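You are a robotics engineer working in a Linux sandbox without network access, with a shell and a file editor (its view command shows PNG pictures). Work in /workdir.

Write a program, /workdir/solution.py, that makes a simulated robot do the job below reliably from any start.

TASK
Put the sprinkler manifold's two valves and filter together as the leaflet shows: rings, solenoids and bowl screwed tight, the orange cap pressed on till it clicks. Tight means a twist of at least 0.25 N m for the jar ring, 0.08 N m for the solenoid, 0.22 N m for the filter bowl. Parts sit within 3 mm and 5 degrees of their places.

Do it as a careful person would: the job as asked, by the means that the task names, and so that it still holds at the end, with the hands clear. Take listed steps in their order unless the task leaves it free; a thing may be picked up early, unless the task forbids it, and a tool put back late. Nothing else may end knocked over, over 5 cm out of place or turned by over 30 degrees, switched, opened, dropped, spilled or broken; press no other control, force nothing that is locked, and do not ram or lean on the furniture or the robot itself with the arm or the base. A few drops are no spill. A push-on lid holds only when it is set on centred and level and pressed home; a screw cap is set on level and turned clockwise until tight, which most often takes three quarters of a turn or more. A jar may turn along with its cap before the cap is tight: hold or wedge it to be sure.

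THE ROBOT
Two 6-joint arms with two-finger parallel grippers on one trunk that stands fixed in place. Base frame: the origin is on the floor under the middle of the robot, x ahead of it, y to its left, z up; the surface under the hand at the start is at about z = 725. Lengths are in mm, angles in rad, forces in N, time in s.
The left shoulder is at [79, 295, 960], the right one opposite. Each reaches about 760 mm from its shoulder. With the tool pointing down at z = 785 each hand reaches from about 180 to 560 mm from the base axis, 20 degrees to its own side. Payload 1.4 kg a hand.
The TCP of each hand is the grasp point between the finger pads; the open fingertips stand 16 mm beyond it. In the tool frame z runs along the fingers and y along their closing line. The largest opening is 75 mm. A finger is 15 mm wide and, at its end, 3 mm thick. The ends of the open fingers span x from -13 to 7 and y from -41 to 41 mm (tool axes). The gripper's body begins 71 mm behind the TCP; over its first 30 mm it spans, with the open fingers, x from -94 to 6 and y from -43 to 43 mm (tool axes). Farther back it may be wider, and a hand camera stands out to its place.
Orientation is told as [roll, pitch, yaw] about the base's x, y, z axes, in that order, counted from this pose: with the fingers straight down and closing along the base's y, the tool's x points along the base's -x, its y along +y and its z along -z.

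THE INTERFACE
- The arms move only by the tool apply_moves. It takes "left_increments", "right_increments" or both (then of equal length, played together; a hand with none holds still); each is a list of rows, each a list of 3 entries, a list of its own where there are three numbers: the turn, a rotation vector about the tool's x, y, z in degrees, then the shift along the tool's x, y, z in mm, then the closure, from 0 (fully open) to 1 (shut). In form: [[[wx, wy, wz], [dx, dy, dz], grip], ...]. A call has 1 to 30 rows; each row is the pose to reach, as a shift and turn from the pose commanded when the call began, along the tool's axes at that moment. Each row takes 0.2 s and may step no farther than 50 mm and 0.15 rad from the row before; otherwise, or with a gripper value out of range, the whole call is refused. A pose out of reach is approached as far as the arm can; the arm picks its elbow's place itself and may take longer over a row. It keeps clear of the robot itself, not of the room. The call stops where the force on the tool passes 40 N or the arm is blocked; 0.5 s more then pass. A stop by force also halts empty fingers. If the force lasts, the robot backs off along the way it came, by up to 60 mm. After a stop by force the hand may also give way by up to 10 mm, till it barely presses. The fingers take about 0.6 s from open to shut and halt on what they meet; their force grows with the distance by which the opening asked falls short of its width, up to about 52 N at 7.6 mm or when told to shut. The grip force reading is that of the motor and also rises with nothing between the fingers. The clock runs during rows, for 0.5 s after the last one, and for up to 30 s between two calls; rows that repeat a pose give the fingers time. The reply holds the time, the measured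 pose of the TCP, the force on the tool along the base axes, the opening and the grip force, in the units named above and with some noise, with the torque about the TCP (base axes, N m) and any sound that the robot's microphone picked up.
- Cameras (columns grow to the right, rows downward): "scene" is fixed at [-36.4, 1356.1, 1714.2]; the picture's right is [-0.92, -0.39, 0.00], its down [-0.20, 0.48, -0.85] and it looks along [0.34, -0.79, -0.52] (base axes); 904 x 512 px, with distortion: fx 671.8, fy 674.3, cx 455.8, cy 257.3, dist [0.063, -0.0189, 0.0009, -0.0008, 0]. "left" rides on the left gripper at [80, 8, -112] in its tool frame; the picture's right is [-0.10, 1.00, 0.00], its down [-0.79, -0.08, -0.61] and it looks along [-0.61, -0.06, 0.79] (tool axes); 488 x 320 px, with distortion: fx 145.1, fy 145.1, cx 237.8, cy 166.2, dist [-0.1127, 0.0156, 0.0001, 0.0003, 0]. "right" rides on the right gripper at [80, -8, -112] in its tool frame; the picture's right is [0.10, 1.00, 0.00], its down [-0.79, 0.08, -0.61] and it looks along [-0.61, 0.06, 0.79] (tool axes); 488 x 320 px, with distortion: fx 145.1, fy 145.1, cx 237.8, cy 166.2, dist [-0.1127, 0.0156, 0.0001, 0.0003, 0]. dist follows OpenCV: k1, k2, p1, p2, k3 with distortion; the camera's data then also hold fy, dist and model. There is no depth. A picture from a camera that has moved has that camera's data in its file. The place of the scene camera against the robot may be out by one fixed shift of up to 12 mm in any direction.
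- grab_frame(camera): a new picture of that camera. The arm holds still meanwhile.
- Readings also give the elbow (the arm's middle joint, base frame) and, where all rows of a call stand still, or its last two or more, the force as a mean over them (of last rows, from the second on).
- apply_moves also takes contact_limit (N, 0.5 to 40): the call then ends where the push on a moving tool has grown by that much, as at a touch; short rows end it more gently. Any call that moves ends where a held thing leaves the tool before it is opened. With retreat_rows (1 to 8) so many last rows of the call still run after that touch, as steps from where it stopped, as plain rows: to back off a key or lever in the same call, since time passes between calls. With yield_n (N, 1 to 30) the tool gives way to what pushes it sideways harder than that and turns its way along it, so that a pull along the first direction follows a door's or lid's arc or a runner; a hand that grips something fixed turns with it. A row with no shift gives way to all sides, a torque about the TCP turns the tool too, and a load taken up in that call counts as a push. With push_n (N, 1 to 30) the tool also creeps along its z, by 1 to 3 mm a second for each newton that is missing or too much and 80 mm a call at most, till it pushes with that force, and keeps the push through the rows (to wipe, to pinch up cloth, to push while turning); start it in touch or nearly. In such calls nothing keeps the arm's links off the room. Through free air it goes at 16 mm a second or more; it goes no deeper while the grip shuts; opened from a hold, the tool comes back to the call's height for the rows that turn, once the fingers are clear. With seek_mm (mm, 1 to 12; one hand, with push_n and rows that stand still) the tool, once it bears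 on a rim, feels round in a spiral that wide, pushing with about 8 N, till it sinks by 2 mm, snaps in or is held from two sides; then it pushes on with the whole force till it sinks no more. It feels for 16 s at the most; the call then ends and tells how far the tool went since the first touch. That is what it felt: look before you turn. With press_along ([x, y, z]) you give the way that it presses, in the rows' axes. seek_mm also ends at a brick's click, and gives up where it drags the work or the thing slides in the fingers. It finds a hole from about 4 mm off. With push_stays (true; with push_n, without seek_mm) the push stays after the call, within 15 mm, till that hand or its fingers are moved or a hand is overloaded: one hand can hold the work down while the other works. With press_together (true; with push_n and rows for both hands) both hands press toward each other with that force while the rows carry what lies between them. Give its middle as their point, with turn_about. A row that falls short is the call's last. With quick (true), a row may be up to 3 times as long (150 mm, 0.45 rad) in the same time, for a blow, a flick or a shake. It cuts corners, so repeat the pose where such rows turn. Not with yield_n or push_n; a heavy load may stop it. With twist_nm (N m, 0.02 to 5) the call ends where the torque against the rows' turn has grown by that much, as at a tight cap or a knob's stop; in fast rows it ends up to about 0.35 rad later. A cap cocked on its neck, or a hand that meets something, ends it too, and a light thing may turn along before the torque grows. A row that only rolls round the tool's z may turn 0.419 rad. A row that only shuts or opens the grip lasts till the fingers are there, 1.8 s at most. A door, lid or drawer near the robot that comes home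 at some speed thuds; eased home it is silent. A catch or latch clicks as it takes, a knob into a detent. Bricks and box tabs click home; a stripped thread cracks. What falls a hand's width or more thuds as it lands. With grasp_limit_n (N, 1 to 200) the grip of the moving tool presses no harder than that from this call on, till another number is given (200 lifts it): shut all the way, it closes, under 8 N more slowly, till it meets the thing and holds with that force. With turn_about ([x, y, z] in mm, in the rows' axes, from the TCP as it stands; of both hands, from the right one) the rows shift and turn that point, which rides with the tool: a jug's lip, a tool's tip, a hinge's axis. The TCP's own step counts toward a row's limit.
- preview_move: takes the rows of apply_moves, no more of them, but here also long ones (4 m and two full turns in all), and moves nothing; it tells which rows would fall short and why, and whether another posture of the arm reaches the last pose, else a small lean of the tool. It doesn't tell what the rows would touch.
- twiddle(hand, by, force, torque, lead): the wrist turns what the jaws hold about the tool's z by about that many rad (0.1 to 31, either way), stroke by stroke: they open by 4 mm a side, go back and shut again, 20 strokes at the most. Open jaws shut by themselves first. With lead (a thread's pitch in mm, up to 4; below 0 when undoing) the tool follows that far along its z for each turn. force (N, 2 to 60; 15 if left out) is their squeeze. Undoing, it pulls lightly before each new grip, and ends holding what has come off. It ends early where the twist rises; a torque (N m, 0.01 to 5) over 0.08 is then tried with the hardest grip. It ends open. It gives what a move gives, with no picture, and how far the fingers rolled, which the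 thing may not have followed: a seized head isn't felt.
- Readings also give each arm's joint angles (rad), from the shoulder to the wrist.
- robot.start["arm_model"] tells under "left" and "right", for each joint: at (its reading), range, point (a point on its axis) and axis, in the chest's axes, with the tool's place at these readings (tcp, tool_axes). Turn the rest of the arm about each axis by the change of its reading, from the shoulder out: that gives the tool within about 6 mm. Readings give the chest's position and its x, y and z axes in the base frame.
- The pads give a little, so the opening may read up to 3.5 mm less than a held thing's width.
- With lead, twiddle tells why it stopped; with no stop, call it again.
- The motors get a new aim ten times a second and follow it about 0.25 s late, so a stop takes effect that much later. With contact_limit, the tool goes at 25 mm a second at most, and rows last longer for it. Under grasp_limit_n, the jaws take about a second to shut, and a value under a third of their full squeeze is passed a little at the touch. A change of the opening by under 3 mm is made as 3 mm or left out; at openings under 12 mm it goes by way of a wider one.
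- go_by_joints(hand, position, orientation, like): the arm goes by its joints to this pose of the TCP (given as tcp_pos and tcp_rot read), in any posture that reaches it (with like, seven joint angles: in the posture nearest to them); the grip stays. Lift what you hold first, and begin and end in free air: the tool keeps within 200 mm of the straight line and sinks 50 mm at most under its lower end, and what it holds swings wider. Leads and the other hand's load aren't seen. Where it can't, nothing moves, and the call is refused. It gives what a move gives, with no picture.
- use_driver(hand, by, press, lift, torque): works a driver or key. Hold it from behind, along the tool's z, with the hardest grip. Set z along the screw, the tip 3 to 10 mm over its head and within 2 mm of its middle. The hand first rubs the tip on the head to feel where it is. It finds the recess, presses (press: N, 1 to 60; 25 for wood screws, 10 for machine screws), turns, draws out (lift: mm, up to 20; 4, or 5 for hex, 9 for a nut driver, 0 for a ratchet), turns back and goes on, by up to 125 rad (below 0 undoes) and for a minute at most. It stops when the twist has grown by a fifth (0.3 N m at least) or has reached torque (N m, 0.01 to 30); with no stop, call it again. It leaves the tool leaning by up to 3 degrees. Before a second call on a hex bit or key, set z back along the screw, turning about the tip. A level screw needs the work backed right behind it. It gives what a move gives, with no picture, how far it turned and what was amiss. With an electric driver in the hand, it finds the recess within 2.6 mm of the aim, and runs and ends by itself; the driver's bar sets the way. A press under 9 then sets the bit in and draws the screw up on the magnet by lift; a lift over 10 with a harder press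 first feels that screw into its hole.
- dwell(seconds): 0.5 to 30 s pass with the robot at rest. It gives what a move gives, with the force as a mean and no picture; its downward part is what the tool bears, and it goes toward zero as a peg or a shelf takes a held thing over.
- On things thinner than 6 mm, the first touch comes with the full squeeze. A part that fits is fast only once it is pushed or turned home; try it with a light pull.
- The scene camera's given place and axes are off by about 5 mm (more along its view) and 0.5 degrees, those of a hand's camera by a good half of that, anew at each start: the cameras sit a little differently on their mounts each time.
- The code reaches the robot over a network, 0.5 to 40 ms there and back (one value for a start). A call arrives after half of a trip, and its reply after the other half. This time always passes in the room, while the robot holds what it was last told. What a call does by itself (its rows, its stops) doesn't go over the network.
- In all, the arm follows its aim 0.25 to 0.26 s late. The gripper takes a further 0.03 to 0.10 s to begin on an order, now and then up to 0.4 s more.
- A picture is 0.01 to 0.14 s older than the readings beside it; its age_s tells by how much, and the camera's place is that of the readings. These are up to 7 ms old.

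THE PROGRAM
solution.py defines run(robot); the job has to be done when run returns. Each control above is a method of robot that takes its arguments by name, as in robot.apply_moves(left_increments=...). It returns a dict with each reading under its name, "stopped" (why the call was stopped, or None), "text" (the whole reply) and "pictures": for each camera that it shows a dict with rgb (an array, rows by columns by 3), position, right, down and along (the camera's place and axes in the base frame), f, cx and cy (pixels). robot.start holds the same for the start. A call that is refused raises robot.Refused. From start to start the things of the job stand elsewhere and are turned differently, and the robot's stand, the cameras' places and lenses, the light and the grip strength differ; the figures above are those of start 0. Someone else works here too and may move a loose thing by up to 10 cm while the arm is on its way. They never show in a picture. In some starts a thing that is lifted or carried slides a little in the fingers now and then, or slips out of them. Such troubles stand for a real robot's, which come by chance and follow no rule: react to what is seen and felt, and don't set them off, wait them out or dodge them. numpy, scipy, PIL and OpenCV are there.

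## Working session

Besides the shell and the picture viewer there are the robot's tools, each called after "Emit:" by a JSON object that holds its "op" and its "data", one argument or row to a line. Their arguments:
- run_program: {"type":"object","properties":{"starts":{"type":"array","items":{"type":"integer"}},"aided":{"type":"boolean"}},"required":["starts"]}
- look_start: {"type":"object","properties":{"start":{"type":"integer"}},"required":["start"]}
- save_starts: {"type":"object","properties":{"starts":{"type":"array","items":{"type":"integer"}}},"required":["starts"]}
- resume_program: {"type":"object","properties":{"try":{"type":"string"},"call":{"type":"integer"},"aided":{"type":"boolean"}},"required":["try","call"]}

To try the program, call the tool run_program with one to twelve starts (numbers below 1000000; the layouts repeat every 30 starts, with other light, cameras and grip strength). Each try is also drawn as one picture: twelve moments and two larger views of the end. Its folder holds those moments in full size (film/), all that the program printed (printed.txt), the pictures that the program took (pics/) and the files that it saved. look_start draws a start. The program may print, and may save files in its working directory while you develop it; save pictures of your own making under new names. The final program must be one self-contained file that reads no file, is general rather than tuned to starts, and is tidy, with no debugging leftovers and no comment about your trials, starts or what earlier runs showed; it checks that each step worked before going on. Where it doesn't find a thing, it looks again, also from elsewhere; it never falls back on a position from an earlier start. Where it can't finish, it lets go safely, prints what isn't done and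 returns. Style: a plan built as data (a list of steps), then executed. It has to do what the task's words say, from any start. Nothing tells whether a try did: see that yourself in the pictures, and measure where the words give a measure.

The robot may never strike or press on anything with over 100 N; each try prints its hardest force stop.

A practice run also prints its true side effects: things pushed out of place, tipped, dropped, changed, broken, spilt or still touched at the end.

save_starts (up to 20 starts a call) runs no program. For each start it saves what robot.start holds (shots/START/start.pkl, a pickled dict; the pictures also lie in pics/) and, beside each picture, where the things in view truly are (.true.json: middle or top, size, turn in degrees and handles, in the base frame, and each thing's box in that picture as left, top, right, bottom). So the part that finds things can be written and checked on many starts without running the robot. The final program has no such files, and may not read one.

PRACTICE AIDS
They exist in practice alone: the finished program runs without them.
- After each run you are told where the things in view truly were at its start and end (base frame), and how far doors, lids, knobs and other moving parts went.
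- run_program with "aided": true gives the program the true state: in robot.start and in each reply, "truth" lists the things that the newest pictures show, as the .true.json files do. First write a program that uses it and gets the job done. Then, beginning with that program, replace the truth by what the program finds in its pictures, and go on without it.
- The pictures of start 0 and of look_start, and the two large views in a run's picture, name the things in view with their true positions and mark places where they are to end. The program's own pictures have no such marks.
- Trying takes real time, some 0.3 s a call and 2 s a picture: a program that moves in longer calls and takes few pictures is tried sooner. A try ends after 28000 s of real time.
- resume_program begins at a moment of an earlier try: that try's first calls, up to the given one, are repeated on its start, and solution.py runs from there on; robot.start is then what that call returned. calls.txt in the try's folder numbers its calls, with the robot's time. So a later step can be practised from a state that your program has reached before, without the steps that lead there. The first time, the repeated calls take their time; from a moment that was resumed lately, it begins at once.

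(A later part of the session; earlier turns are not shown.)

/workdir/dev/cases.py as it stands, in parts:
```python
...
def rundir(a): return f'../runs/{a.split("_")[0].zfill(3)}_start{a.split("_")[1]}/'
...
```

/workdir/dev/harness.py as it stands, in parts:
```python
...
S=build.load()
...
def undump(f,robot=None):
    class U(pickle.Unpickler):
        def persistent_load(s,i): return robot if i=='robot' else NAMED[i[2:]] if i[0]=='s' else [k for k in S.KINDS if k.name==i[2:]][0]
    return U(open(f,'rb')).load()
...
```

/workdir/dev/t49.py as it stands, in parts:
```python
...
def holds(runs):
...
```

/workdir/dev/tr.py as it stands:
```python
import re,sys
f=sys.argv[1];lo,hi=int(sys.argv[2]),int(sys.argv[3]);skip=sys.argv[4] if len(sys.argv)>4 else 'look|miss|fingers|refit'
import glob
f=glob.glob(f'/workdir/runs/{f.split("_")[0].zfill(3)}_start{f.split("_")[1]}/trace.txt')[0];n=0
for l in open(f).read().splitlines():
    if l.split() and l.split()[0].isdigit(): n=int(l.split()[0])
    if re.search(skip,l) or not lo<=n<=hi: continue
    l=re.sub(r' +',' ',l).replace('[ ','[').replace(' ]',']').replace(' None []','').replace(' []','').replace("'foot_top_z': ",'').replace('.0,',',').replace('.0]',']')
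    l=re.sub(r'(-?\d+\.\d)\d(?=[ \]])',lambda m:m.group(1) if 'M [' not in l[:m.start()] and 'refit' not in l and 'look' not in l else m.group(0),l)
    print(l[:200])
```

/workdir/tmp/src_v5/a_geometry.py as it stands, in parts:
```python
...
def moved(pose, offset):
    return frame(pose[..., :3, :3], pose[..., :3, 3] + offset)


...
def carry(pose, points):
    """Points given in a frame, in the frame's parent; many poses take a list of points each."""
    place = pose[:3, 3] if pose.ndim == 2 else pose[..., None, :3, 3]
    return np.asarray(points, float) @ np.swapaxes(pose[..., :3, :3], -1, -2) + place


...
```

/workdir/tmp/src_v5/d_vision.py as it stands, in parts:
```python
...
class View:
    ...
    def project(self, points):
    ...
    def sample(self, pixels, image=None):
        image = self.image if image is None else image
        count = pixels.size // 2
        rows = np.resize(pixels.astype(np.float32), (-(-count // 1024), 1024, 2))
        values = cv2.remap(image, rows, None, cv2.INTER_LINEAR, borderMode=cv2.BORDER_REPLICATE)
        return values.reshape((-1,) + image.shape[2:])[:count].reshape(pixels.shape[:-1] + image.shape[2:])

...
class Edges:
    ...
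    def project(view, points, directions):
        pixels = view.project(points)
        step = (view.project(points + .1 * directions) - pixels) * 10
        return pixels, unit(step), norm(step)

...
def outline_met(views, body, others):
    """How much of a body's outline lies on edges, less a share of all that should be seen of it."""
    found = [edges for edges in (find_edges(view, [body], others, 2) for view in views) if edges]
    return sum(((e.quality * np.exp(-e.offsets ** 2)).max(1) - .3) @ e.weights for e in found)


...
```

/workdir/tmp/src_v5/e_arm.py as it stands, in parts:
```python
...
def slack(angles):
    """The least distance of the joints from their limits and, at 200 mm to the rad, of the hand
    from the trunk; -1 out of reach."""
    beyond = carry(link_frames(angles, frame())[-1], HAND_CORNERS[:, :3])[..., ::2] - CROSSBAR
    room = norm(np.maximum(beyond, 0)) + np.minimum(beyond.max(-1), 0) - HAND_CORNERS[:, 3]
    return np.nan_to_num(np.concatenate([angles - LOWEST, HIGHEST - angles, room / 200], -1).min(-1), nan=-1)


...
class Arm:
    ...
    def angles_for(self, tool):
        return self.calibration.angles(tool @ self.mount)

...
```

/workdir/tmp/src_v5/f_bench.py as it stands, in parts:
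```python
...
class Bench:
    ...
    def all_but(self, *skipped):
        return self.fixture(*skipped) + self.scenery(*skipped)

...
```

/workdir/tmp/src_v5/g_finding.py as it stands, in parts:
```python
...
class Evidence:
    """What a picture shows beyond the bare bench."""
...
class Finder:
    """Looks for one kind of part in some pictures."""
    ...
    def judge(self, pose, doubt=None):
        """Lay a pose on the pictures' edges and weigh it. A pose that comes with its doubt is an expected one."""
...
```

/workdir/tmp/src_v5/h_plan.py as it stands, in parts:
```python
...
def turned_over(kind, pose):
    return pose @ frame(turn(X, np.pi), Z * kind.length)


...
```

View /workdir/tmp/a.jpg

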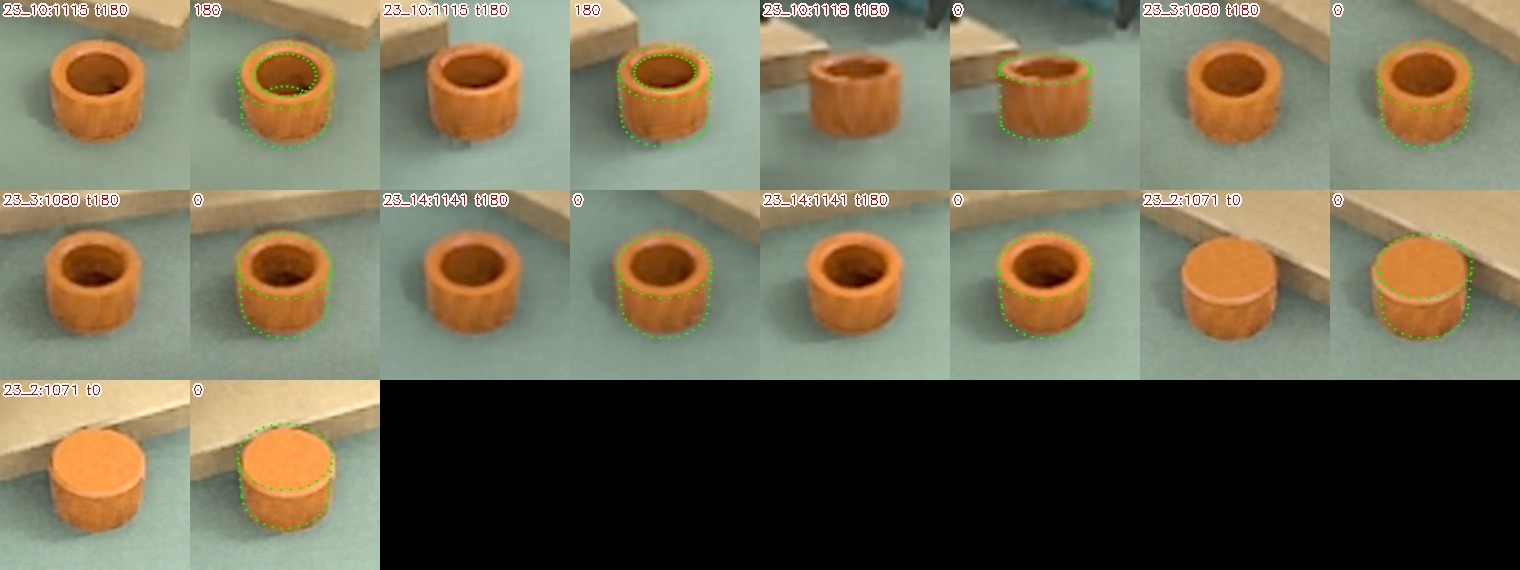

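```bash
cd /workdir/dev; cat > t60.py <<'E'
from cases import *
R23=[f'23_{s}' for s in (2,3,4,10,14,21,27)]
for a in R23:
  k=0
  for f in sorted(glob.glob(rundir(a)+'cases/*_examine.pkl'))[::-1][:14][::-1]:
    c=undump(f);p=c['part'];b=c['b']
    if p.kind is not S.CAP or not c['truth'] or k>2 or 20<c['truth']['tilt']<160: continue
    k+=1
    F=S.Finder(b,p.kind,[S.Evidence(v,b,(p,)) for v in c['views']],(p,));up=c['best'] if c['best'][2,2]>0 else S.turned_over(p.kind,c['best'])
    out=[]
    for P in (up,S.turned_over(p.kind,up)):
        x=F.judge(P);out.append(f"q{x.quality:.2f} sh{x.share:.2f} w{x.worth:.0f} met{S.outline_met(c['views'],(p.kind.shape,x.pose),b.all_but(p)):.0f}")
    print(a,c['n'],c['truth']['tilt'],out)
    if c['truth']['tilt']>170 and k==1:
        v=c['views'][0];P=S.turned_over(p.kind,up);m=S.carry(P,p.kind.shape.middle)
        print('   hole',v.sample(v.project(S.carry(P,np.array([[0,0,0.],[9.8,0,0],[-9.8,0,0],[0,9.8,0]])))).round().tolist())
E
python t60.py
```

```text
23_2 1071 0 ['q0.78 sh0.46 w540 met-1', 'q0.51 sh0.32 w183 met-16']
23_2 1105 0 ['q0.75 sh0.47 w41 met1', 'q0.72 sh0.34 w20 met-4']
23_3 1080 180 ['q0.64 sh0.52 w582 met7', 'q0.75 sh0.47 w540 met-0']
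   hole [[99.0, 38.0, 6.0], [189.0, 103.0, 43.0], [186.0, 100.0, 36.0], [208.0, 107.0, 31.0]]
23_3 1161 180 ['q0.65 sh0.50 w541 met5', 'q0.75 sh0.44 w482 met-3']
23_3 1243 180 ['q0.63 sh0.49 w485 met5', 'q0.76 sh0.44 w455 met-3']
23_4 1151 0 ['q0.77 sh0.50 w627 met5', 'q0.49 sh0.35 w207 met-9']
23_4 1183 0 ['q0.76 sh0.40 w33 met-1', 'q0.71 sh0.29 w16 met-6']
23_10 1115 180 ['q0.68 sh0.53 w606 met9', 'q0.76 sh0.49 w578 met3']
   hole [[109.0, 45.0, 8.0], [198.0, 105.0, 46.0], [199.0, 105.0, 40.0], [217.0, 112.0, 40.0]]
23_10 1198 168 ['q0.65 sh0.52 w600 met8', 'q0.74 sh0.47 w538 met1']
23_10 1277 169 ['q0.63 sh0.54 w618 met9', 'q0.70 sh0.48 w542 met3']
23_14 1141 180 ['q0.62 sh0.54 w596 met8', 'q0.73 sh0.48 w561 met2']
   hole [[85.0, 35.0, 6.0], [180.0, 96.0, 44.0], [179.0, 87.0, 29.0], [201.0, 101.0, 35.0]]
23_14 1220 180 ['q0.59 sh0.53 w539 met9', 'q0.72 sh0.47 w507 met1']
23_14 1294 180 ['q0.39 sh0.33 w5 met-5', 'q0.40 sh0.37 w7 met-4']
23_21 1151 0 ['q0.81 sh0.47 w559 met1', 'q0.61 sh0.33 w205 met-13']
23_21 1192 0 ['q0.71 sh0.46 w42 met1', 'q0.61 sh0.33 w17 met-4']
23_27 1039 0 ['q0.79 sh0.44 w512 met0', 'q0.52 sh0.30 w168 met-14']
23_27 1074 0 ['q0.82 sh0.44 w39 met-0', 'q0.77 sh0.31 w19 met-5']
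```

```bash
cd /workdir/dev; sed -n '/BEGIN 12/,$p' ../runs/023_start0/trace.txt | grep -v " look \| miss \| refit \| guide \|held err\| press " | cut -c1-170 | head -80
```

```text
806 BEGIN 12 gasket filter t 0
810 examine gasket (-7,-212,9.4) t1 q0.48 sh0.62 e0.85 TRUE t0 err(2.7,1.0,-0.6)
810 STEP gasket filter [302.55   0.96   7.42] 0
813 reach gasket (-7,-211,9.0) t0 q0.31 sh0.56 e0.85 rival0.9 d1.1 TRUE t0 err(3.2,1.8,-1.0)
830 examine gasket (-12,-211,10.1) t22 q0.67 sh0.51 e0.85 TRUE t21 err(3.0,1.0,-0.9)
830 STEP gasket filter [302.29  22.4    8.05] 0
830 plan gasket [('right', 5, 1.3, [0.0, 0.0, 1.0, 402.0, -64.0, 725.0]), ('left', 35, 4.4, [-0.0, 0.0, 1.0, 614.4, 142.4, 790.0])]
833 reach gasket (-12,-211,9.9) t21 q0.43 sh0.50 e0.85 rival1.0 d0.2 TRUE t21 err(2.9,1.0,-1.1)
837 shut 4.5 4.6 16.4
840 hold [8. 3. 3. 3. 3. 3. 2.]  [ 0.27 -1.49  0.09 -0.81]
848 examine gasket (-172,-121,-9.6) t0 q0.85 sh0.67 e1 TRUE t0 err(1.8,1.3,0.4)
848 STEP gasket filter [298.36   0.01 -11.61] 0
848 plan gasket [('left', 35, 4.4, [-0.0, 0.0, 1.0, 615.0, 142.0, 790.0])]
852 reach gasket (-172,-122,-9.6) t0 q0.81 sh0.54 e1 rival0.9 d1.6 TRUE t0 err(2.1,-0.3,0.4)
856 shut 2.8 4.6 15.9
861 hold [-14. -15. -15. -15. -14. -15. -16. -15. -15. -16.]  [ 0.01 -0.26  0.21  0.57]
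865 hold [ -9.  -9.  -9.  -9.  -9. -10. -10.  -9.  -9.  -9.]  [-0.1  -0.59 -0.15  0.52]
869 entry [ 0.65  2.19 59.3   2.05 11.79] lag [ 0.32 -0.12 -3.09]
872 hold [ -8. -26.  -9.  -9.  -9.  -9.  -9.  -8.  -9.  -9.]  [ 0.05 -1.45  0.11 -0.12]
872 hooked [ 1.68  2.89 52.89  2.01 11.48] lag [-0.06 -1.31 -1.89]
875 hold [-25. -29. -28. -12. -13. -13. -14. -29. -13. -13.] SLID [ 2.52 -4.26 -0.39  2.19]
875 hooked [ 3.71  0.98 50.28  4.01  9.3 ] lag [-2.23 -4.74 -0.47]
877 levelled [ 0.03 -1.43 50.92 -0.38  3.77] lag [-4.88 -3.64 -5.2 ]
882 examine gasket (41,86,50.4) t6 q0.53 sh0.43 e1.1 TRUE t5 err(0.3,0.9,-0.6)
882 STEP gasket filter [ 0.46  6.36 48.45] 0
912 examine gasket (42,86,44.8) t19 q0.62 sh0.44 e0.85 TRUE t18 err(0.8,0.5,-1.2)
912 STEP gasket filter [ 1.17 18.61 42.76] 0
940 examine gasket (42,85,45.5) t19 q0.63 sh0.43 e0.85 TRUE t19 err(0.5,1.3,-0.5)
940 STEP gasket filter [ 0.64 19.2  43.52] 0
970 examine gasket (42,85,45.8) t19 q0.65 sh0.44 e0.85 TRUE t19 err(-0.2,1.1,-0.2)
970 STEP gasket filter [ 0.73 19.41 43.76] 1
999 examine gasket (42,85,45.8) t20 q0.66 sh0.45 e0.85 TRUE t20 err(-0.2,1.2,-0.2)
999 STEP gasket filter [ 0.71 19.86 43.77] 2
1029 examine gasket (42,85,45.8) t20 q0.66 sh0.44 e0.85 TRUE t20 err(-0.1,1.2,-0.2)
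1029 STEP gasket filter [ 0.68 20.37 43.75] 3
1029 plan gasket [('left', 50, 5.7, [-0.0, 0.0, 1.0, 613.5, 141.8, 790.1])]
1032 reach gasket (42,85,45.3) t21 q0.49 sh0.39 e0.85 rival1.0 d0.7 TRUE t20 err(0.3,1.3,-0.7)
1035 shut 2.8 4.6 17.4
1036 stopped left stopped in row 5 (left hand): the held thing left the tool; the commanded pose is now the measured one
1036 TROUBLE gasket Slipped('the gasket slipped out of the fingers') play<follow<straight<take<bring
1041 examine gasket (43,84,46.4) t25 q0.69 sh0.37 e0.85 TRUE t24 err(1.5,-0.3,-1.6)
1041 STEP gasket filter [ 2.74 24.62 44.4 ] 0
1041 plan gasket [('left', 60, 6.3, [-0.0, 0.0, 1.0, 613.5, 141.6, 790.1])]
1044 reach gasket (43,84,47.0) t25 q0.54 sh0.49 e0.85 rival1.3 d0.8 TRUE t24 err(0.9,-0.4,-1.0)
1046 shut 3.5 4.6 19.8
1051 hold [-5. -8. -7. -7. -6. -7. -7. -3. -8. -6.] SLID [-1.07  0.72 -0.15 -0.13]
1055 hold [-4. -3. -7. -7. -7. -6. -6. -7. -1. -7. -6.] SLID [-1.19  0.89 -0.2  -0.68]
1058 entry [ -0.47  -2.35  57.99  -2.22 -11.69] lag [-0.04 -0.27 -0.88]
1061 hold [ -5.   9.   4.   5.   3.  -7.  -7.   4. -13.   5.  -8.]  [-1.17 -0.03 -0.32 -1.19]
1061 hooked [ -0.55  -0.35  52.18  -2.12 -11.75] lag [ 0.4  -0.46 -0.19]
1062 levelled [ 1.    1.21 49.69 -0.69 -4.12] lag [-0.48  0.31 -2.65]
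1067 examine gasket (39,86,50.3) t5 q0.51 sh0.35 e1.1 TRUE t6 err(-0.6,1.0,0.3)
1067 STEP gasket filter [ 0.58  4.7  48.3 ] 0
1095 examine gasket (40,86,44.3) t13 q0.68 sh0.43 e0.85 TRUE t12 err(-0.4,1.4,-0.7)
1095 STEP gasket filter [ 0.21 12.8  42.28] 0
1119 wall 4307 robot 4089 cpu 128
```

```bash
cd /workdir/dev; for s in 2 3 4 10 14 21 27; do echo "== $s"; sed -n '/BEGIN 12/,/BEGIN 13/p' ../runs/023_start$s/trace.txt | grep "examine\|levelled\|hooked\|TROUBLE\|hold \[\|shut" | cut -c1-150 | sed 's/  */ /g; s/examine gasket/ex/' | awk '/hold/{sub(/hold \[/,"h[");split($0,a,"]");split(a[1],c," ");printf " %s%s%s]",c[2],c[3],a[2];next}{printf "\n%s",$0}END{print ""}'; done 2>&1 | cut -c1-250
```

```text
== 2

797 ex (-7,-212,9.3) t1 q0.52 sh0.64 e0.85 TRUE t0 err(0.7,0.0,-0.7)
816 ex (2,-198,10.2) t20 q0.67 sh0.48 e0.85 TRUE t21 err(1.1,0.3,-0.8)
822 shut 3.5 4.6 15.7 h[8.5. [-0.31 -1.59 -0.07 -0.88] h[9.6. [-0.25 -1.5 -0.21 -0.58] h[-1.-4. [ 0.08 -1.51 -0.34 -1.28]
835 hooked [-1.29 0.5 51.57 -3.45 10.93] lag [ 0.63 -1.08 -0.54] h[2. [ 0.26 -1.82 -0.9 -1.46]
838 hooked [ 1.97 -0.03 51.94 -3.62 10.09] lag [ 0.09 -1.92 -0.74]
840 levelled [ 2.16 -1.61 51.16 -2.03 3.89] lag [-1.11 -2.32 -4.22]
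845 ex (40,86,51.8) t5 q0.59 sh0.46 e1.1 TRUE t5 err(0.2,-0.2,-0.2)
875 ex (41,85,42.0) t11 q0.70 sh0.52 e1.1 TRUE t12 err(1.9,0.4,-1.0)
906 ex (41,86,37.0) t1 q0.65 sh0.49 e1.1 TRUE t0 err(1.0,-0.1,-1.0)
== 3

816 ex (-7,-212,9.2) t0 q0.51 sh0.59 e0.85 TRUE t0 err(0.6,-0.0,-0.8)
836 ex (-2,-227,10.3) t20 q0.63 sh0.42 e0.85 TRUE t21 err(0.3,0.3,-0.7)
842 shut 3.1 4.6 10.5 h[1. [ 0.03 -1.66 0.62 -0.47] h[-3. SLID [ 0.35 -2.51 0.82 -0.91] h[-3.-2. [ 0.26 -2.28 0.4 -1.44]
858 hooked [ -0.41 -1.18 52.39 5.93 -10.61] lag [ 1.11 -0.14 -0.47] stops so far: 1, the hardest at 40 N h[1. [ 0.18 -2.16 0.25 -1.18]
861 hooked [ 0.05 0.55 51.5 5.55 -10.25] lag [ 0.58 1.13 -0.04] stops so far: 1, the hardest at 40 N
862 levelled [ 0.44 2.37 50.22 1.58 -3.44] lag [-0.91 0.95 -2.28] stops so far: 1, the hardest at 40 N
867 ex (40,86,50.2) t5 q0.58 sh0.47 e1.1 TRUE t5 err(1.5,-0.5,-0.8)
898 ex (41,86,38.0) t1 q0.65 sh0.50 e1.1 TRUE t0 err(1.7,0.7,0.0)
== 4

859 ex (-7,-212,9.3) t1 q0.51 sh0.63 e0.85 TRUE t0 err(0.6,-0.2,-0.7)
878 ex (-10,-203,10.1) t21 q0.71 sh0.45 e0.85 TRUE t21 err(0.1,-0.0,-0.9)
883 shut 3.5 4.6 16.2 h[-1.-2. SLID [ 2.22 -3.52 -0.06 -0.87] h[0. [ 1.93 -3.4 -0.18 -0.79] h[-12.-3. [ 1.86 -3.5 -0.41 -0.89]
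901 hooked [ 0.83 -0.2 51.47 -4.11 11.38] lag [-0.12 0.72 -0.43] h[-19.-7. [ 1.79 -3.95 -0.32 -1.12]
904 hooked [ 1.68 0.05 50.49 -4.08 10.32] lag [-0.54 -0.67 0.93]
906 levelled [ 1.97 -0.97 50.94 -2.46 4.11] lag [-1.75 -2.32 -3.78]
911 ex (41,86,50.4) t6 q0.59 sh0.46 e1.1 TRUE t7 err(-0.5,0.2,-0.6)
941 ex (41,85,45.4) t13 q0.64 sh0.51 e1.1 TRUE t13 err(0.7,-0.9,-0.6)
973 ex (40,86,38.0) t1 q0.69 sh0.48 e1.1 TRUE t0 err(0.4,-0.4,-0.0)
== 10

762 ex (-8,-212,9.6) t1 q0.50 sh0.63 e0.85 TRUE t0 err(0.5,-0.0,-0.4)
782 ex (-10,-208,10.0) t21 q0.67 sh0.50 e0.85 TRUE t20 err(1.0,0.1,-1.0)
788 shut 2.9 4.6 18.8 h[4. [ 0.26 -0.57 -0.08 -0.64] h[9. [ 0.26 -0.95 -0.15 -0.51] h[-3. [ 0.2 -1.77 0.12 -0.37]
805 hooked [-0.44 2.58 50.48 -4.1 11.16] lag [ 1.17 -2.1 0.13] h[-3. [ 0.18 -1.99 0.25 -0.27]
808 hooked [-0.17 3.04 50.36 -4.2 10.4 ] lag [ 1.89 -6.06 0.42]
810 levelled [ 0.63 0.59 51.72 -1.85 2.64] lag [ 1.56 -8.52 -4.47]
815 ex (41,88,50.6) t8 q0.59 sh0.48 e1.1 TRUE t8 err(0.5,-0.0,-0.4)
847 ex (40,88,47.9) t29 q0.74 sh0.47 e0.85 TRUE t26 err(1.2,-0.1,-1.1)
854 shut 4.2 4.6 10.5 h[-6.2. SLID [ 5.21 -1.84 0.1 2.96] h[-6.3. [ 5.02 -2.21 0.27 2.61] h[-8.1. [ 4.9 -2.4 -0.01 2.5 ]
872 hooked [ 2.25 -0.6 52.73 1.71 11.75] lag [ 0.06 -0.11 -1.18] h[-13.-1. [ 5.09 -2.67 0.2 2.42]
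875 hooked [ 0.66 -0.27 50.09 1.74 11.38] lag [-1.33 -0.53 0.69]
877 levelled [-0.41 -1.75 49.52 -0.09 4.19] lag [-1.84 -1.34 -1.91]
882 ex (40,85,51.7) t5 q0.63 sh0.42 e1.1 TRUE t4 err(0.3,-0.2,-0.3)
913 ex (41,85,43.5) t12 q0.62 sh0.43 e0.85 TRUE t12 err(0.1,-0.9,-0.5)
943 ex (41,85,36.9) t1 q0.61 sh0.43 e1.1 TRUE t0 err(0.4,-1.1,-1.1)
== 14

839 ex (-7,-212,9.4) t1 q0.49 sh0.61 e0.85 TRUE t0 err(0.6,0.1,-0.6)
858 ex (-4,-217,10.2) t21 q0.52 sh0.48 e0.85 TRUE t21 err(0.1,0.8,-0.8)
864 shut 3.0 4.6 14.9 h[19.17. [-0.53 -0.26 0.23 -0. ] h[17.14. [-0.44 -0.24 0.3 -0. ] h[9. SLID [ 3.51 -0.7 0.23 0.33]
880 hooked [-0.66 -1.3 51.05 9.64 -8.35] lag [0.91 0.88 0.03] h[17.0. [ 0.15 -1.76 0.49 -0.84]
883 hooked [ 0.86 -0.26 50.48 2.41 -9.74] lag [-0.89 2.41 1.56]
885 levelled [ 0.5 2.55 49.92 2.02 -3.7 ] lag [-2.18 1.88 -3.34]
890 ex (42,85,50.3) t6 q0.63 sh0.44 e1.1 TRUE t6 err(-0.1,-0.1,-0.7)
919 ex (40,86,43.6) t13 q0.66 sh0.52 e0.85 TRUE t13 err(0.3,-0.1,-0.4)
947 ex (40,86,42.2) t9 q0.72 sh0.49 e1.1 TRUE t10 err(1.1,-0.4,0.2)
976 ex (40,86,37.6) t1 q0.71 sh0.55 e1.1 TRUE t0 err(0.7,-0.7,-0.4)
== 21

785 ex (-7,-212,9.3) t1 q0.44 sh0.56 e0.85 TRUE t0 err(-1.4,1.1,-0.7)
804 ex (-11,-208,10.2) t21 q0.64 sh0.42 e0.85 TRUE t21 err(-0.9,1.7,-0.8)
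809 shut 3.0 4.6 18.0 h[-6.-4. SLID [-4.21 -0.11 0.08 -0.73] h[-6.1. [-4.56 -0.26 0.07 -0.81]
820 TROUBLE gasket Trouble('a move is out of reach') check_reach<follow<straight<bring
830 ex (42,87,50.3) t6 q0.71 sh0.51 e1.1 TRUE t7 err(-1.2,0.4,-0.7)
860 ex (41,88,48.5) t28 q0.67 sh0.48 e0.85 TRUE t26 err(-1.8,0.8,-0.5)
866 shut 3.3 4.6 18.0
868 TROUBLE gasket Slipped('the gasket slipped out of the fingers') play<follow<travel<approach<put_in<bring<bring
873 ex (42,87,47.5) t27 q0.71 sh0.51 e0.85 TRUE t26 err(-1.1,1.0,-1.5)
879 shut 3.7 4.6 18.7 h[-1. SLID [3.71 0.64 0.07 0.32] h[1.4. [3.05 0.21 0.43 0.04] h[-8. [ 3.1 -0.08 0.12 -0.2 ]
898 hooked [-0.15 1.19 51.31 5.8 10.06] lag [ 1.15 -0.56 0.76] h[-8. [ 3.09 -0.09 -0.17 -0.2 ]
901 hooked [-0.17 0.84 51.3 5.61 9.68] lag [ 0.65 -2.8 0.97]
902 levelled [-0.07 -1.16 49.05 1.71 3.21] lag [ 0.06 -2.51 -0.91]
907 ex (42,87,50.6) t4 q0.62 sh0.52 e1.1 TRUE t3 err(-2.1,0.5,-1.4)
938 ex (42,85,37.6) t2 q0.59 sh0.48 e1.1 TRUE t1 err(-2.0,0.5,-0.4)
== 27

787 ex (-7,-212,9.4) t1 q0.47 sh0.56 e0.85 TRUE t0 err(0.6,1.2,-0.6)
806 ex (-2,-224,10.1) t21 q0.62 sh0.45 e0.85 TRUE t21 err(0.1,1.3,-0.9)
812 shut 3.1 4.6 18.1 h[-2. [ 0.04 -1.02 0.45 -0.61] h[-4. [-0.04 -1.03 0.53 -0.73] h[-7. [ 0.03 -1.31 0.47 -1.31]
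830 hooked [ 0.34 -2.05 52.12 7.83 -9.08] lag [0.84 1.44 0.12] h[-6. [-0.06 -1.6 0.59 -1.68]
833 hooked [ 0.44 -1.42 51.77 6.96 -8.39] lag [-0.37 3.55 -0.06]
835 levelled [ 1.27 1.51 50.42 1.89 -2.76] lag [-2.51 3.44 -2.79]
840 ex (42,85,50.9) t6 q0.58 sh0.44 e1.1 TRUE t6 err(-0.7,1.3,-1.1)
872 ex (42,86,36.8) t0 q0.56 sh0.45 e1.1 TRUE t0 err(0.1,1.2,-1.2)
```

```bash
cd /workdir/dev; python tr.py 23_21 809 832 'look|refit|guide|held err' | head -20; echo; sed -n '/BEGIN 11/,$p' ../runs/023_start16/trace.txt | grep -v " look \| miss \| refit \| guide \|held err\| press " | cut -c1-150 | sed 's/  */ /g' | head -90
```

```text
809 shut 3.0 4.6 18.0
814 hold [-6. -4. -4. -4. -4. -4. -4. -4. -4. -5.] SLID [-4.2 -0.1 0.0 -0.7]
815 miss [-0.0 0.0 -0.9 2.0 -2.1 -3.2]
816 miss [0.0 -0.2 -0.1 2.5 1.3 1.3]
817 miss [0.0 -0.1 -0.0 0.1 0.5 -0.4]
818 miss [-0.1 0.1 -0.1 -1.0 0.0 0.5]
820 hold [-6. 1. -1. -1. -2. -2. -1. -1. -1. -1. -6.] [-4.5 -0.2 0.0 -0.8]
820 put back a move is out of reach
820 TROUBLE gasket Trouble('a move is out of reach') check_reach<follow<straight<bring
824 route 31 1.4 [-21.1 14.]
830 examine gasket (42,87,50.3) t6 q0.7 sh0.5 e1.1 TRUE t7 err(-1.2,0.4,-0.7)
830 STEP gasket filter [1.6 6.2 48.3] 0

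670 BEGIN 11 solenoid right valve t 0
674 examine solenoid (-179,-276,1.8) t90 q0.37 sh0.42 e1 TRUE t90 err(3.8,-2.7,0.8)
674 STEP solenoid right valve [291.25 90. -21.4 ] 0
674 plan solenoid [('right', -45, 17.8, [0.0, 0.0, 1.0, 348.0, -115.0, 725.0]), ('right', 25, 12.1, [0.0, 0.0, 1.0, 589.4, -185.5, 825.4])]
677 reach solenoid (-179,-276,2.0) t91 q0.33 sh0.37 e0.55 rival1.7 d0.3 TRUE t90 err(3.9,-2.9,1.0)
681 shut 25.2 25.1 23.2
684 hold [-6. -8. -7. -7. -7. -9. -8.] [-0.16 -0.81 0.37 0.28]
692 examine solenoid (-198,-15,11.2) t0 q0.54 sh0.53 e1 TRUE t0 err(0.0,1.0,-3.8)
692 STEP solenoid right valve [249.07 0.03 -11.89] 0
692 plan solenoid [('right', 25, 12.1, [0.0, 0.0, 1.0, 588.8, -186.0, 825.4])]
695 reach solenoid (-198,-15,11.2) t0 q0.39 sh0.52 e1 rival1.0 d0.1 TRUE t0 err(0.0,1.1,-3.8)
699 shut 25.5 25.1 22.2
704 hold [ -5. -24. -23. -6. -6. -6. -6.] [ 0.19 -2.47 -0.68 -1.89]
709 hold [ -1. -23. -22. -5. -5. -5. -5.] [ 0.24 -2.72 -0.15 -2.09]
713 entry [ 0.46 0.46 112.43 -0.2 0. ] lag [ 1.68 -0.74 -0.98]
714 enter [ 0.36 0.5 103.3 -0.15 0.01] lag [ 1.99 -0.64 -1.01]
715 sink [ 1.1 0.61 95.4 -0.39 -0.08] lag [ 1.58 -0.72 -1.48]
716 sink [ 0.12 -0.57 89.83 -0.39 -0.09] lag [ 2.07 0.06 -3.78]
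717 sink [-0.73 -0.6 88.11 -0.26 0.05] lag [ 2.92 0.02 -2.19]
724 examine solenoid (41,-86,111.3) t0 q0.22 sh0.47 e1.1 TRUE t0 err(-0.4,0.5,-3.7)
724 STEP solenoid right valve [ 0.44 0.26 88.25] 0
724 stroke right 130.0 39.97
729 screw solenoid (42,-86,112.3) t0 TRUE t0 err(1.0,0.2,-2.7)
729 drag [-1.39 2.44] lag [0. 0.] lead [0. 0.] h 89.22
731 turn 128.95 25.2 22.0 []
735 screw solenoid (41,-86,112.2) t0 TRUE t0 err(0.0,-0.5,-2.8)
735 drag [ 0.09 -2.2 ] lag [-0.37 -0.04] lead [-0.06 1.54] h 89.06
737 turn 129.24 24.9 23.4 []
741 screw solenoid (40,-87,111.6) t0 TRUE t0 err(0.2,-0.8,-2.4)
741 drag [-1.28 0.72] lag [-0.32 -0.65] lead [0.83 1.04] h 88.5
743 turn 129.16 24.9 22.9 []
747 screw solenoid (40,-87,111.0) t0 TRUE t0 err(0.2,-0.9,-3.0)
747 drag [ 0.24 -0.04] lag [ 0.06 -0.48] lead [0.67 1.06] h 87.91
749 turn 129.25 25.2 22.8 []
753 screw solenoid (40,-87,110.3) t0 TRUE t0 err(0.3,-1.1,-2.7)
753 drag [ 0.05 -0.76] lag [ 0.02 -0.01] lead [0.63 1.6 ] h 87.26
755 turn 129.82 24.9 23.2 []
759 screw solenoid (40,-88,109.8) t0 TRUE t0 err(0.8,-1.6,-3.2)
759 drag [-0.05 -0.06] lag [-0.61 0.09] lead [0.67 1.64] h 86.7
761 turn 129.02 25.2 23.7 []
765 screw solenoid (40,-87,109.5) t0 TRUE t0 err(0.7,-1.5,-2.5)
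765 drag [-0.01 0.78] lag [-0.26 -0.04] lead [0.68 1.09] h 86.37
767 turn 129.43 25.5 22.9 []
771 screw solenoid (40,-87,108.6) t0 TRUE t0 err(0.1,-0.7,-3.4)
771 drag [-0.06 0.6 ] lag [-0.58 0.16] lead [0.72 0.67] h 85.49
773 turn 128.69 25.5 22.8 []
777 screw solenoid (40,-87,108.3) t1 TRUE t0 err(1.0,-0.8,-2.7)
777 drag [-0.12 0.26] lag [-0.37 0.38] lead [0.8 0.49] h 85.26
779 stopped right stopped in row 3 (right hand): the torque grew by the amount asked; the commanded pose is now the measured one
779 turn 15.39 25.2 23.7 ['stopped in row 3 (right hand): the torque grew by the amount asked; the commanded pose is now the measured one']
782 screw solenoid (40,-87,108.2) t0 TRUE t0 err(1.1,-0.7,-2.8)
782 drag [0.16 0.62] lag [-0.58 0.06] lead [0.69 0.05] h 85.11
784 stopped right stopped in row 2 (right hand): the torque grew by the amount asked; the commanded pose is now the measured one
784 turn 1.56 25.2 22.9 ['stopped in row 2 (right hand): the torque grew by the amount asked; the commanded pose is now the measured one']
787 screw solenoid (40,-87,108.3) t0 TRUE t0 err(0.3,-0.9,-2.7)
787 drag [0.03 1.44] lag [-0.39 -0.06] lead [ 0.67 -0.96] h 85.22
789 stopped right stopped in row 3 (right hand): the torque grew by the amount asked; the commanded pose is now the measured one
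789 turn 4.01 25.5 23.9 ['stopped in row 3 (right hand): the torque grew by the amount asked; the commanded pose is now the measured one']
792 screw solenoid (40,-86,108.2) t0 TRUE t0 err(0.8,-0.3,-2.8)
792 drag [-0.35 -0.36] lag [-0.46 0.4 ] lead [ 0.92 -0.71] h 85.14
794 stopped right stopped in row 3 (right hand): the torque grew by the amount asked; the commanded pose is now the measured one
794 turn 7.11 25.5 23.0 ['stopped in row 3 (right hand): the torque grew by the amount asked; the commanded pose is now the measured one']
797 screw solenoid (39,-86,108.4) t1 TRUE t0 err(0.1,-0.5,-2.6)
797 drag [0.07 0.69] lag [-0.68 0.22] lead [ 0.86 -1.19] h 85.35
799 stopped right stopped in row 2 (right hand): the torque grew by the amount asked; the commanded pose is now the measured one
799 turn 2.47 25.2 24.6 ['stopped in row 2 (right hand): the torque grew by the amount asked; the commanded pose is now the measured one']
802 screw solenoid (39,-86,108.2) t1 TRUE t0 err(0.3,-0.3,-2.8)
802 drag [-0.15 0.26] lag [-0.75 0.27] lead [ 0.97 -1.37] h 85.15
804 stopped right stopped in row 3 (right hand): the torque grew by the amount asked; the commanded pose is now the measured one
804 turn 6.82 25.5 23.7 ['stopped in row 3 (right hand): the torque grew by the amount asked; the commanded pose is now the measured one']
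807 screw solenoid (39,-86,108.3) t0 TRUE t0 err(0.4,-0.3,-2.7)
807 drag [-0.15 0.15] lag [-0.71 0. ] lead [ 1.08 -1.48] h 85.21
809 stopped right stopped in row 3 (right hand): the torque grew by the amount asked; the commanded pose is now the measured one
809 turn 7.42 25.5 23.2 ['stopped in row 3 (right hand): the torque grew by the amount asked; the commanded pose is now the measured one']
812 screw solenoid (39,-86,108.3) t0 TRUE t0 err(0.3,-0.4,-2.7)
817 examine solenoid (39,-86,106.3) t1 q0.43 sh0.48 e1.1 TRUE t0 err(0.1,0.4,-4.7)
817 STEP solenoid right valve [ 0.75 1.48 83.2 ] 0
817 stroke right 130.0 39.97
822 screw solenoid (39,-86,108.0) t1 TRUE t0 err(0.4,0.0,-3.0)
822 drag [-1.82 1.34] lag [0. 0.] lead [0. 0.] h 84.94
824 stopped right stopped in row 3 (right hand): the torque grew by the amount asked; the commanded pose is now the measured one
824 turn 6.49 25.5 24.0 ['stopped in row 3 (right hand): the torque grew by the amount asked; the commanded pose is now the measured one']
827 screw solenoid (39,-87,108.5) t0 TRUE t0 err(0.1,-0.6,-2.5)
827 drag [ 0.33 -2.54] lag [ 0.31 -0.58] lead [-0.23 1.78] h 85.4
829 stopped right stopped in row 2 (right hand): the torque grew by the amount asked; the commanded pose is now the measured one
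829 turn 2.07 25.2 23.2 ['stopped in row 2 (right hand): the torque grew by the amount asked; the commanded pose is now the measured one']
832 screw solenoid (39,-86,108.2) t0 TRUE t0 err(0.2,-0.3,-2.8)
832 drag [ 0.03 -0.57] lag [ 0.07 -0.95] lead [-0.25 2.17] h 85.17
834 stopped right stopped in row 2 (right hand): the torque grew by the amount asked; the commanded pose is now the measured one
834 turn 2.31 25.2 24.5 ['stopped in row 2 (right hand): the torque grew by the amount asked; the commanded pose is now the measured one']
```

```bash
cd /workdir/dev; python - <<'E'
from cases import *
c=undump(rundir('23_21')+'cases/0820_hold.pkl');b=c['b'];arm=[a for a in b.arms if a.part][0]
print(arm.hand,arm.readings,S.slack(arm.readings),arm.readings-S.LOWEST,S.HIGHEST-arm.readings)
for dz in (-10,-5,0,10,25): 
    a=arm.angles_for(S.moved(arm.pose,dz*S.Z));print(dz,a,S.slack(a))
print(arm.hold, arm.holds[0])
E
grep plan ../runs/023_start21/trace.txt | grep gasket
for s in 0 2 3 4 10 14 16 21 27; do python - $s <<'E'
import sys,re
out=[]
for l in open(f'/workdir/runs/023_start{sys.argv[1]}/trace.txt'):
    w=l.split()
    if len(w)<3: continue
    if w[1]=='BEGIN': nm=w[3][:3]
    if w[1]=='stroke': out.append(f'\n {nm}{w[3][:3]}')
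    if w[1]=='drag': h=float(w[-1])
    if w[1]=='turn' and ('torque' in l or float(w[2])<40): out.append(f'{h:.1f}:{float(w[2]):.0f}'+('' if 'torque' in l else '?'))
print(sys.argv[1],' '.join(out[:60]).replace('\n',' |'))
E
done
```

```text
right [ 0.61  1.24  0.6   0.71 -0.29 -0.07] 0.0546848819711957 [3.11 2.78 0.05 2.25 1.25 1.99] [1.89 0.82 2.45 0.82 1.82 2.13]
-10 [ 0.61  1.25  0.63  0.68 -0.29 -0.07] 0.08298287963334283
-5 [ 0.61  1.24  0.62  0.69 -0.29 -0.07] 0.06963292914335018
0 [ 0.61  1.24  0.6   0.71 -0.29 -0.07] 0.0547815215303461
10 [ 0.61  1.24  0.57  0.75 -0.29 -0.07] 0.019774028450450065
25 [ 0.61  1.24  0.5   0.81 -0.29 -0.07] -0.05142974555280139
[[-0.81 -0.   -0.59  6.36]
 [-0.    1.   -0.   22.92]
 [ 0.59 -0.   -0.81 16.66]
 [ 0.    0.    0.    1.  ]] [[-0.76  0.   -0.65  7.43]
 [ 0.    1.    0.   22.8 ]
 [ 0.65  0.   -0.76 16.99]
 [ 0.    0.    0.    1.  ]]
804 plan gasket [('right', 40, 4.9, [0.0, 0.0, 1.0, 593.8, 50.4, 790.0])]
860 plan gasket [('left', 30, 3.9, [0.0, 0.0, 1.0, 593.6, 49.9, 790.1])]
873 plan gasket [('left', 30, 3.9, [0.0, 0.0, 1.0, 593.3, 49.6, 790.1])]
0  | jar90. 39.0:17 38.9:7 38.8:1  | jar90. 40.2:80 39.7:19 39.7:2 39.6:2  | sol110 83.7:45 83.7:9 83.7:8  | sol110 84.8:67 84.5:1 84.1:4
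2  | jar110 40.4:89 39.7:1 39.9:7  | jar130 39.9:46 39.6:2 39.7:3  | sol130 85.6:130 85.6:3 84.6:2 85.0:4 85.2:3 85.2:3 84.7:3  | sol130 84.8:3 85.1:3  | sol130 84.9:8 84.9:3  | fil110 39.7:72 39.1:0 39.5:1
3  | jar110 40.4:85 39.7:1 39.6:16 39.4:3  | jar130 39.9:30 39.9:6 39.7:15  | sol130 84.8:30 84.9:4 84.6:2  | sol130 85.6:129 85.1:16 85.0:2 84.9:1  | fil110 39.4:96 38.7:1 38.6:2
4  | jar110 40.1:82 39.4:1 39.4:9  | jar130 40.0:35 39.6:7 39.6:2  | sol130 86.5:129 85.1:13 84.9:1  | sol130 84.9:7 84.9:4  | fil110 39.7:77 38.9:47 39.2:2
10  | jar110 40.0:88 39.3:2 39.3:3  | jar110 40.3:78 39.7:14 39.7:2  | sol110 85.2:54 84.7:2 84.8:2  | sol130 84.4:11 84.3:2  | fil130 39.0:18 38.6:2 38.7:1
14  | jar70. 39.6:40 39.5:1 39.8:1  | jar90. 40.2:79 39.5:14 39.3:1  | sol110 84.1:66 83.5:2 83.6:2  | sol110 84.5:64 84.3:2 84.2:2  | fil110 39.7:25 39.2:1 39.4:1
16  | jar110 40.0:90 39.4:1 39.3:4  | jar130 39.9:31 39.6:2 39.7:4  | sol130 86.1:130 85.0:3 85.0:2  | sol130 85.3:15 85.1:2 85.2:4 85.1:7 85.3:2 85.2:7 85.2:7  | sol130 84.9:6 85.4:2 85.2:2 85.3:6 85.3:6 85.2:7  | sol130 84.9:5 85.2:3 85.3:6 85.2:8 85.3:7 85.3:9  | sol130 85.0:2 85.2:4 85.3:6 85.2:6 85.3:8 85.5:6  | sol130 85.0:2 85.2:3 85.4:6 85.2:7 85.2:6 85.3:3  | sol130 85.0:5 85.3:3 85.2:4 85.2:5 85.3:8 85.3:6  | sol130 85.0:2 85.3:3 85.3:7 85.2:7
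21  | jar110 39.7:88 39.0:3 39.1:3  | jar130 39.8:43 39.8:2 39.8:1  | sol130 85.5:131 85.3:13 85.5:3 85.7:8 85.4:7 85.2:9 85.0:7  | sol130 84.0:2 84.0:2  | sol130 84.6:9 84.6:3  | fil110 39.3:75 38.7:1 38.5:1
27  | jar110 39.9:86 39.2:3 39.2:3  | jar110 40.3:89 39.8:1 39.8:1  | sol110 83.7:59 83.6:2 83.6:3  | sol130 84.2:7 84.3:2  | fil130 37.8:26
```

```bash
cd /workdir/dev; sed -n '/BEGIN 14/,/BEGIN 15/p' ../runs/023_start27/trace.txt | grep "drag\|turn\|examine\|stroke" | cut -c1-110 | sed 's/  */ /g' | tail -14; echo; grep "examine\|reach\|shut\|TROUBLE\|plan\|stock pl\|stock sp" ../runs/023_start25/trace.txt | grep "spring\|plunger\|shut" | cut -c1-170 | sed 's/  */ /g' | grep -v TROUBLE | head -70
```

```text
990 turn 129.41 37.4 33.3 []
994 drag [-0.22 -0.53] lag [-1.18 0.96] lead [2.02 3.04] h 42.71
996 turn 129.09 38.1 34.5 []
1000 drag [-0.22 -0.49] lag [-0.87 0.63] lead [2.17 3.38] h 42.51
1002 turn 129.45 37.1 34.6 []
1006 drag [-0.54 -0.88] lag [-0.8 0.54] lead [2.55 4. ] h 40.18
1008 turn 129.47 37.1 33.3 []
1012 drag [-0.38 -0.64] lag [-0.87 0.56] lead [2.81 4.44] h 40.88
1014 turn 129.28 37.7 33.9 []
1018 drag [-0.32 -0.57] lag [-0.45 0.46] lead [3.04 4.84] h 37.97
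1020 turn 129.24 37.7 34.0 []
1024 drag [ 0.71 -0.1 ] lag [-0.72 0.58] lead [2.54 4.92] h 37.78
1026 turn 25.85 37.1 34.9 ['stopped in row 7 (left hand): the torque grew by the amount asked; the commanded p
1034 examine filter bowl (41,86,84.1) t0 q0.20 sh0.40 e1.1 TRUE t0 err(2.1,0.8,-0.9)

32 stock spring (-195,-25,-3.1) t0 q0.37 sh0.40 e1 TRUE t0 err(-0.3,0.4,-0.1)
32 stock spring (-160,107,-3.0) t0 q0.19 sh0.48 e1 TRUE t0 err(-0.5,-0.6,-0.0)
32 stock plunger (-127,3,14.9) t0 q0.43 sh0.60 e1 TRUE t0 err(-0.4,-0.7,-0.1)
32 stock plunger (78,136,11.6) t34 q0.26 sh0.37 e0.85 TRUE t0 err(204.8,131.9,-3.4)
43 shut 15.9 19.2 11.4
78 shut 15.9 19.2 11.4
101 examine spring (-194,-24,-5.3) t7 q0.41 sh0.58 e0.85 TRUE t0 err(1.2,1.2,-2.3)
101 plan spring [('left', 40, 8.9, [-0.0, -0.0, 1.0, 581.0, 48.2, 792.0])]
105 reach spring (-193,-26,-2.6) t6 q-0.11 sh0.40 e0.85 rival11.6 d3.5 TRUE t0 err(1.6,-1.1,0.4)
110 examine spring (-194,-24,-4.9) t7 q0.38 sh0.55 e0.85 TRUE t0 err(1.0,1.1,-1.9)
110 plan spring [('left', 30, 8.1, [-0.0, 0.0, 1.0, 581.2, 48.0, 792.0])]
114 reach spring (-194,-26,-3.0) t7 q-0.26 sh0.31 e0.85 rival0.0 d2.8 TRUE t0 err(1.2,-0.9,0.0)
119 examine spring (-195,-24,-3.4) t0 q0.39 sh0.53 e1 TRUE t0 err(0.0,0.5,-0.4)
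119 plan spring [('left', 45, 7.5, [-0.0, 0.0, 1.0, 581.3, 48.1, 792.0])]
123 reach spring (-193,-26,-3.3) t0 q-0.17 sh0.38 e1 rival0.0 d2.6 TRUE t0 err(1.9,-1.4,-0.3)
128 examine spring (-193,-24,-4.6) t14 q0.44 sh0.57 e0.85 TRUE t0 err(2.2,1.4,-1.6)
128 plan spring [('right', 35, 13.9, [-0.0, 0.0, 1.0, 580.9, 48.0, 792.0])]
131 reach spring (-194,-25,-3.7) t12 q-0.28 sh0.41 e0.85 rival0.0 d1.9 TRUE t0 err(1.3,-0.1,-0.7)
135 examine spring (-193,-24,-4.2) t15 q0.45 sh0.57 e0.85 TRUE t0 err(2.1,1.1,-1.2)
135 plan spring [('left', 35, 8.1, [-0.0, 0.0, 1.0, 581.0, 48.5, 792.0])]
139 reach spring (-193,-27,-2.6) t16 q-0.07 sh0.34 e0.85 rival0.0 d3.8 TRUE t0 err(1.7,-2.4,0.4)
144 examine spring (-193,-23,-4.8) t14 q0.42 sh0.57 e0.85 TRUE t0 err(2.1,1.5,-1.8)
144 plan spring [('right', 40, 14.6, [-0.0, 0.0, 1.0, 581.2, 48.0, 792.0])]
147 reach spring (-195,-23,-1.8) t14 q0.13 sh0.63 e0.85 rival1.3 d4.0 TRUE t0 err(-0.5,1.6,1.2)
151 shut 12.5 13.6 27.8
173 examine spring (40,-0,62.7) t1 q0.18 sh0.43 e1.1 TRUE t0 err(0.5,-0.4,-1.3)
178 examine spring (-160,108,-3.1) t0 q0.29 sh0.59 e1 TRUE t0 err(-0.4,0.1,-0.1)
178 plan spring [('right', 35, 8.1, [-0.0, 0.0, 1.0, 580.2, -38.1, 792.0])]
182 reach spring (-160,109,-3.0) t0 q0.32 sh0.59 e1 rival1.0 d1.2 TRUE t0 err(0.2,1.2,-0.0)
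185 shut 12.8 13.6 31.8
206 examine spring (42,-86,63.2) t1 q0.13 sh0.38 e1.1 TRUE t0 err(0.1,-0.3,-0.8)
217 shut 31.6 32.6 26.3
249 shut 32.2 32.6 26.9
278 shut 58.3 58.8 24.7
391 shut 58.0 58.8 24.8
503 examine plunger (-127,4,15.0) t0 q0.48 sh0.61 e1 TRUE t0 err(3.2,0.1,-0.0)
503 plan plunger [('left', 55, 25.9, [-0.0, 0.0, 1.0, 580.1, 47.7, 814.3])]
507 reach plunger (-126,4,15.0) t0 q0.46 sh0.74 e1 rival1.0 d0.4 TRUE t0 err(3.6,0.2,-0.0)
511 shut 6.4 8 44.7
531 examine plunger (40,4,90.4) t16 q0.38 sh0.75 e0.85 TRUE t0 err(2.7,5.3,-1.6)
537 examine plunger (40,-0,91.4) t2 q0.43 sh0.68 e1.1 TRUE t0 err(3.1,0.9,-0.6)
542 examine plunger (71,128,19.5) t30 q0.10 sh0.34 e0.85 TRUE t0 err(34.0,128.7,-72.5)
542 plan plunger [('left', 80, 29.3, [-0.0, 0.0, 1.0, 581.0, -38.8, 814.3])]
545 reach plunger (70,129,17.2) t31 q-0.31 sh0.50 e0.85 rival6342.4 d2.6 TRUE t0 err(33.4,129.6,-74.8)
549 examine plunger (64,127,22.9) t33 q0.19 sh0.33 e0.85 TRUE t0 err(26.5,128.2,-69.1)
549 plan plunger [('left', 70, 27.1, [-0.0, 0.0, 1.0, 582.1, -38.9, 814.3])]
552 reach plunger (62,126,23.4) t32 q0.18 sh0.28 e0.55 rival2.9 d1.5 TRUE t0 err(25.3,127.4,-68.6)
555 shut 0.0 8 20.2
560 examine plunger (63,128,22.8) t32 q0.16 sh0.36 e0.55 TRUE t0 err(25.7,129.1,-69.2)
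560 plan plunger [('left', 80, 29.3, [-0.0, 0.0, 1.0, 581.3, -38.7, 814.3])]
563 reach plunger (65,129,22.5) t31 q0.15 sh0.30 e0.55 rival3.6 d2.4 TRUE t0 err(27.7,130.3,-69.5)
567 examine plunger (60,127,22.2) t30 q0.09 sh0.36 e0.85 TRUE t0 err(22.7,127.6,-69.8)
567 plan plunger [('left', 60, 28.2, [-0.0, 0.0, 1.0, 581.4, -38.9, 814.3])]
570 reach plunger (59,126,22.0) t31 q-0.15 sh0.35 e0.85 rival7097.9 d1.2 TRUE t0 err(22.1,126.7,-70.0)
574 examine plunger (59,120,25.3) t35 q0.16 sh0.31 e0.55 TRUE t0 err(22.4,121.4,-66.7)
574 plan plunger [('left', 60, 28.2, [-0.0, 0.0, 1.0, 580.7, -39.0, 814.3])]
577 reach plunger (61,121,26.9) t35 q0.17 sh0.41 e0.55 rival2.2 d2.7 TRUE t0 err(24.5,122.2,-65.1)
580 shut 0.0 8 0.1
585 examine plunger (57,126,30.3) t34 q0.17 sh0.31 e0.55 TRUE t0 err(20.3,126.9,-61.7)
585 plan plunger [('left', 80, 29.3, [-0.0, 0.0, 1.0, 581.3, -39.0, 814.3])]
588 reach plunger (59,128,31.8) t33 q0.27 sh0.37 e0.55 rival2.0 d3.0 TRUE t0 err(22.0,128.7,-60.2)
592 shut 0.0 8 0.1
597 examine plunger (68,129,20.7) t22 q0.20 sh0.42 e0.85 TRUE t0 err(31.1,129.6,-71.3)
597 plan plunger [('left', 55, 25.9, [-0.0, 0.0, 1.0, 581.4, -38.6, 814.3])]
600 reach plunger (69,130,21.9) t23 q-0.25 sh0.36 e0.85 rival0.0 d1.9 TRUE t0 err(32.1,130.7,-70.1)
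604 examine plunger (64,126,14.6) t28 q0.14 sh0.39 e0.85 TRUE t0 err(26.9,127.0,-77.4)
604 plan plunger [('left', 80, 29.3, [-0.0, 0.0, 1.0, 580.9, -38.8, 814.3])]
607 reach plunger (63,126,13.2) t28 q0.11 sh0.29 e0.85 rival2.5 d1.6 TRUE t0 err(26.2,126.8,-78.8)
610 shut 0.0 8 23.5
615 examine plunger (59,126,13.3) t33 q0.13 sh0.38 e0.85 TRUE t0 err(22.1,127.4,-78.7)
```

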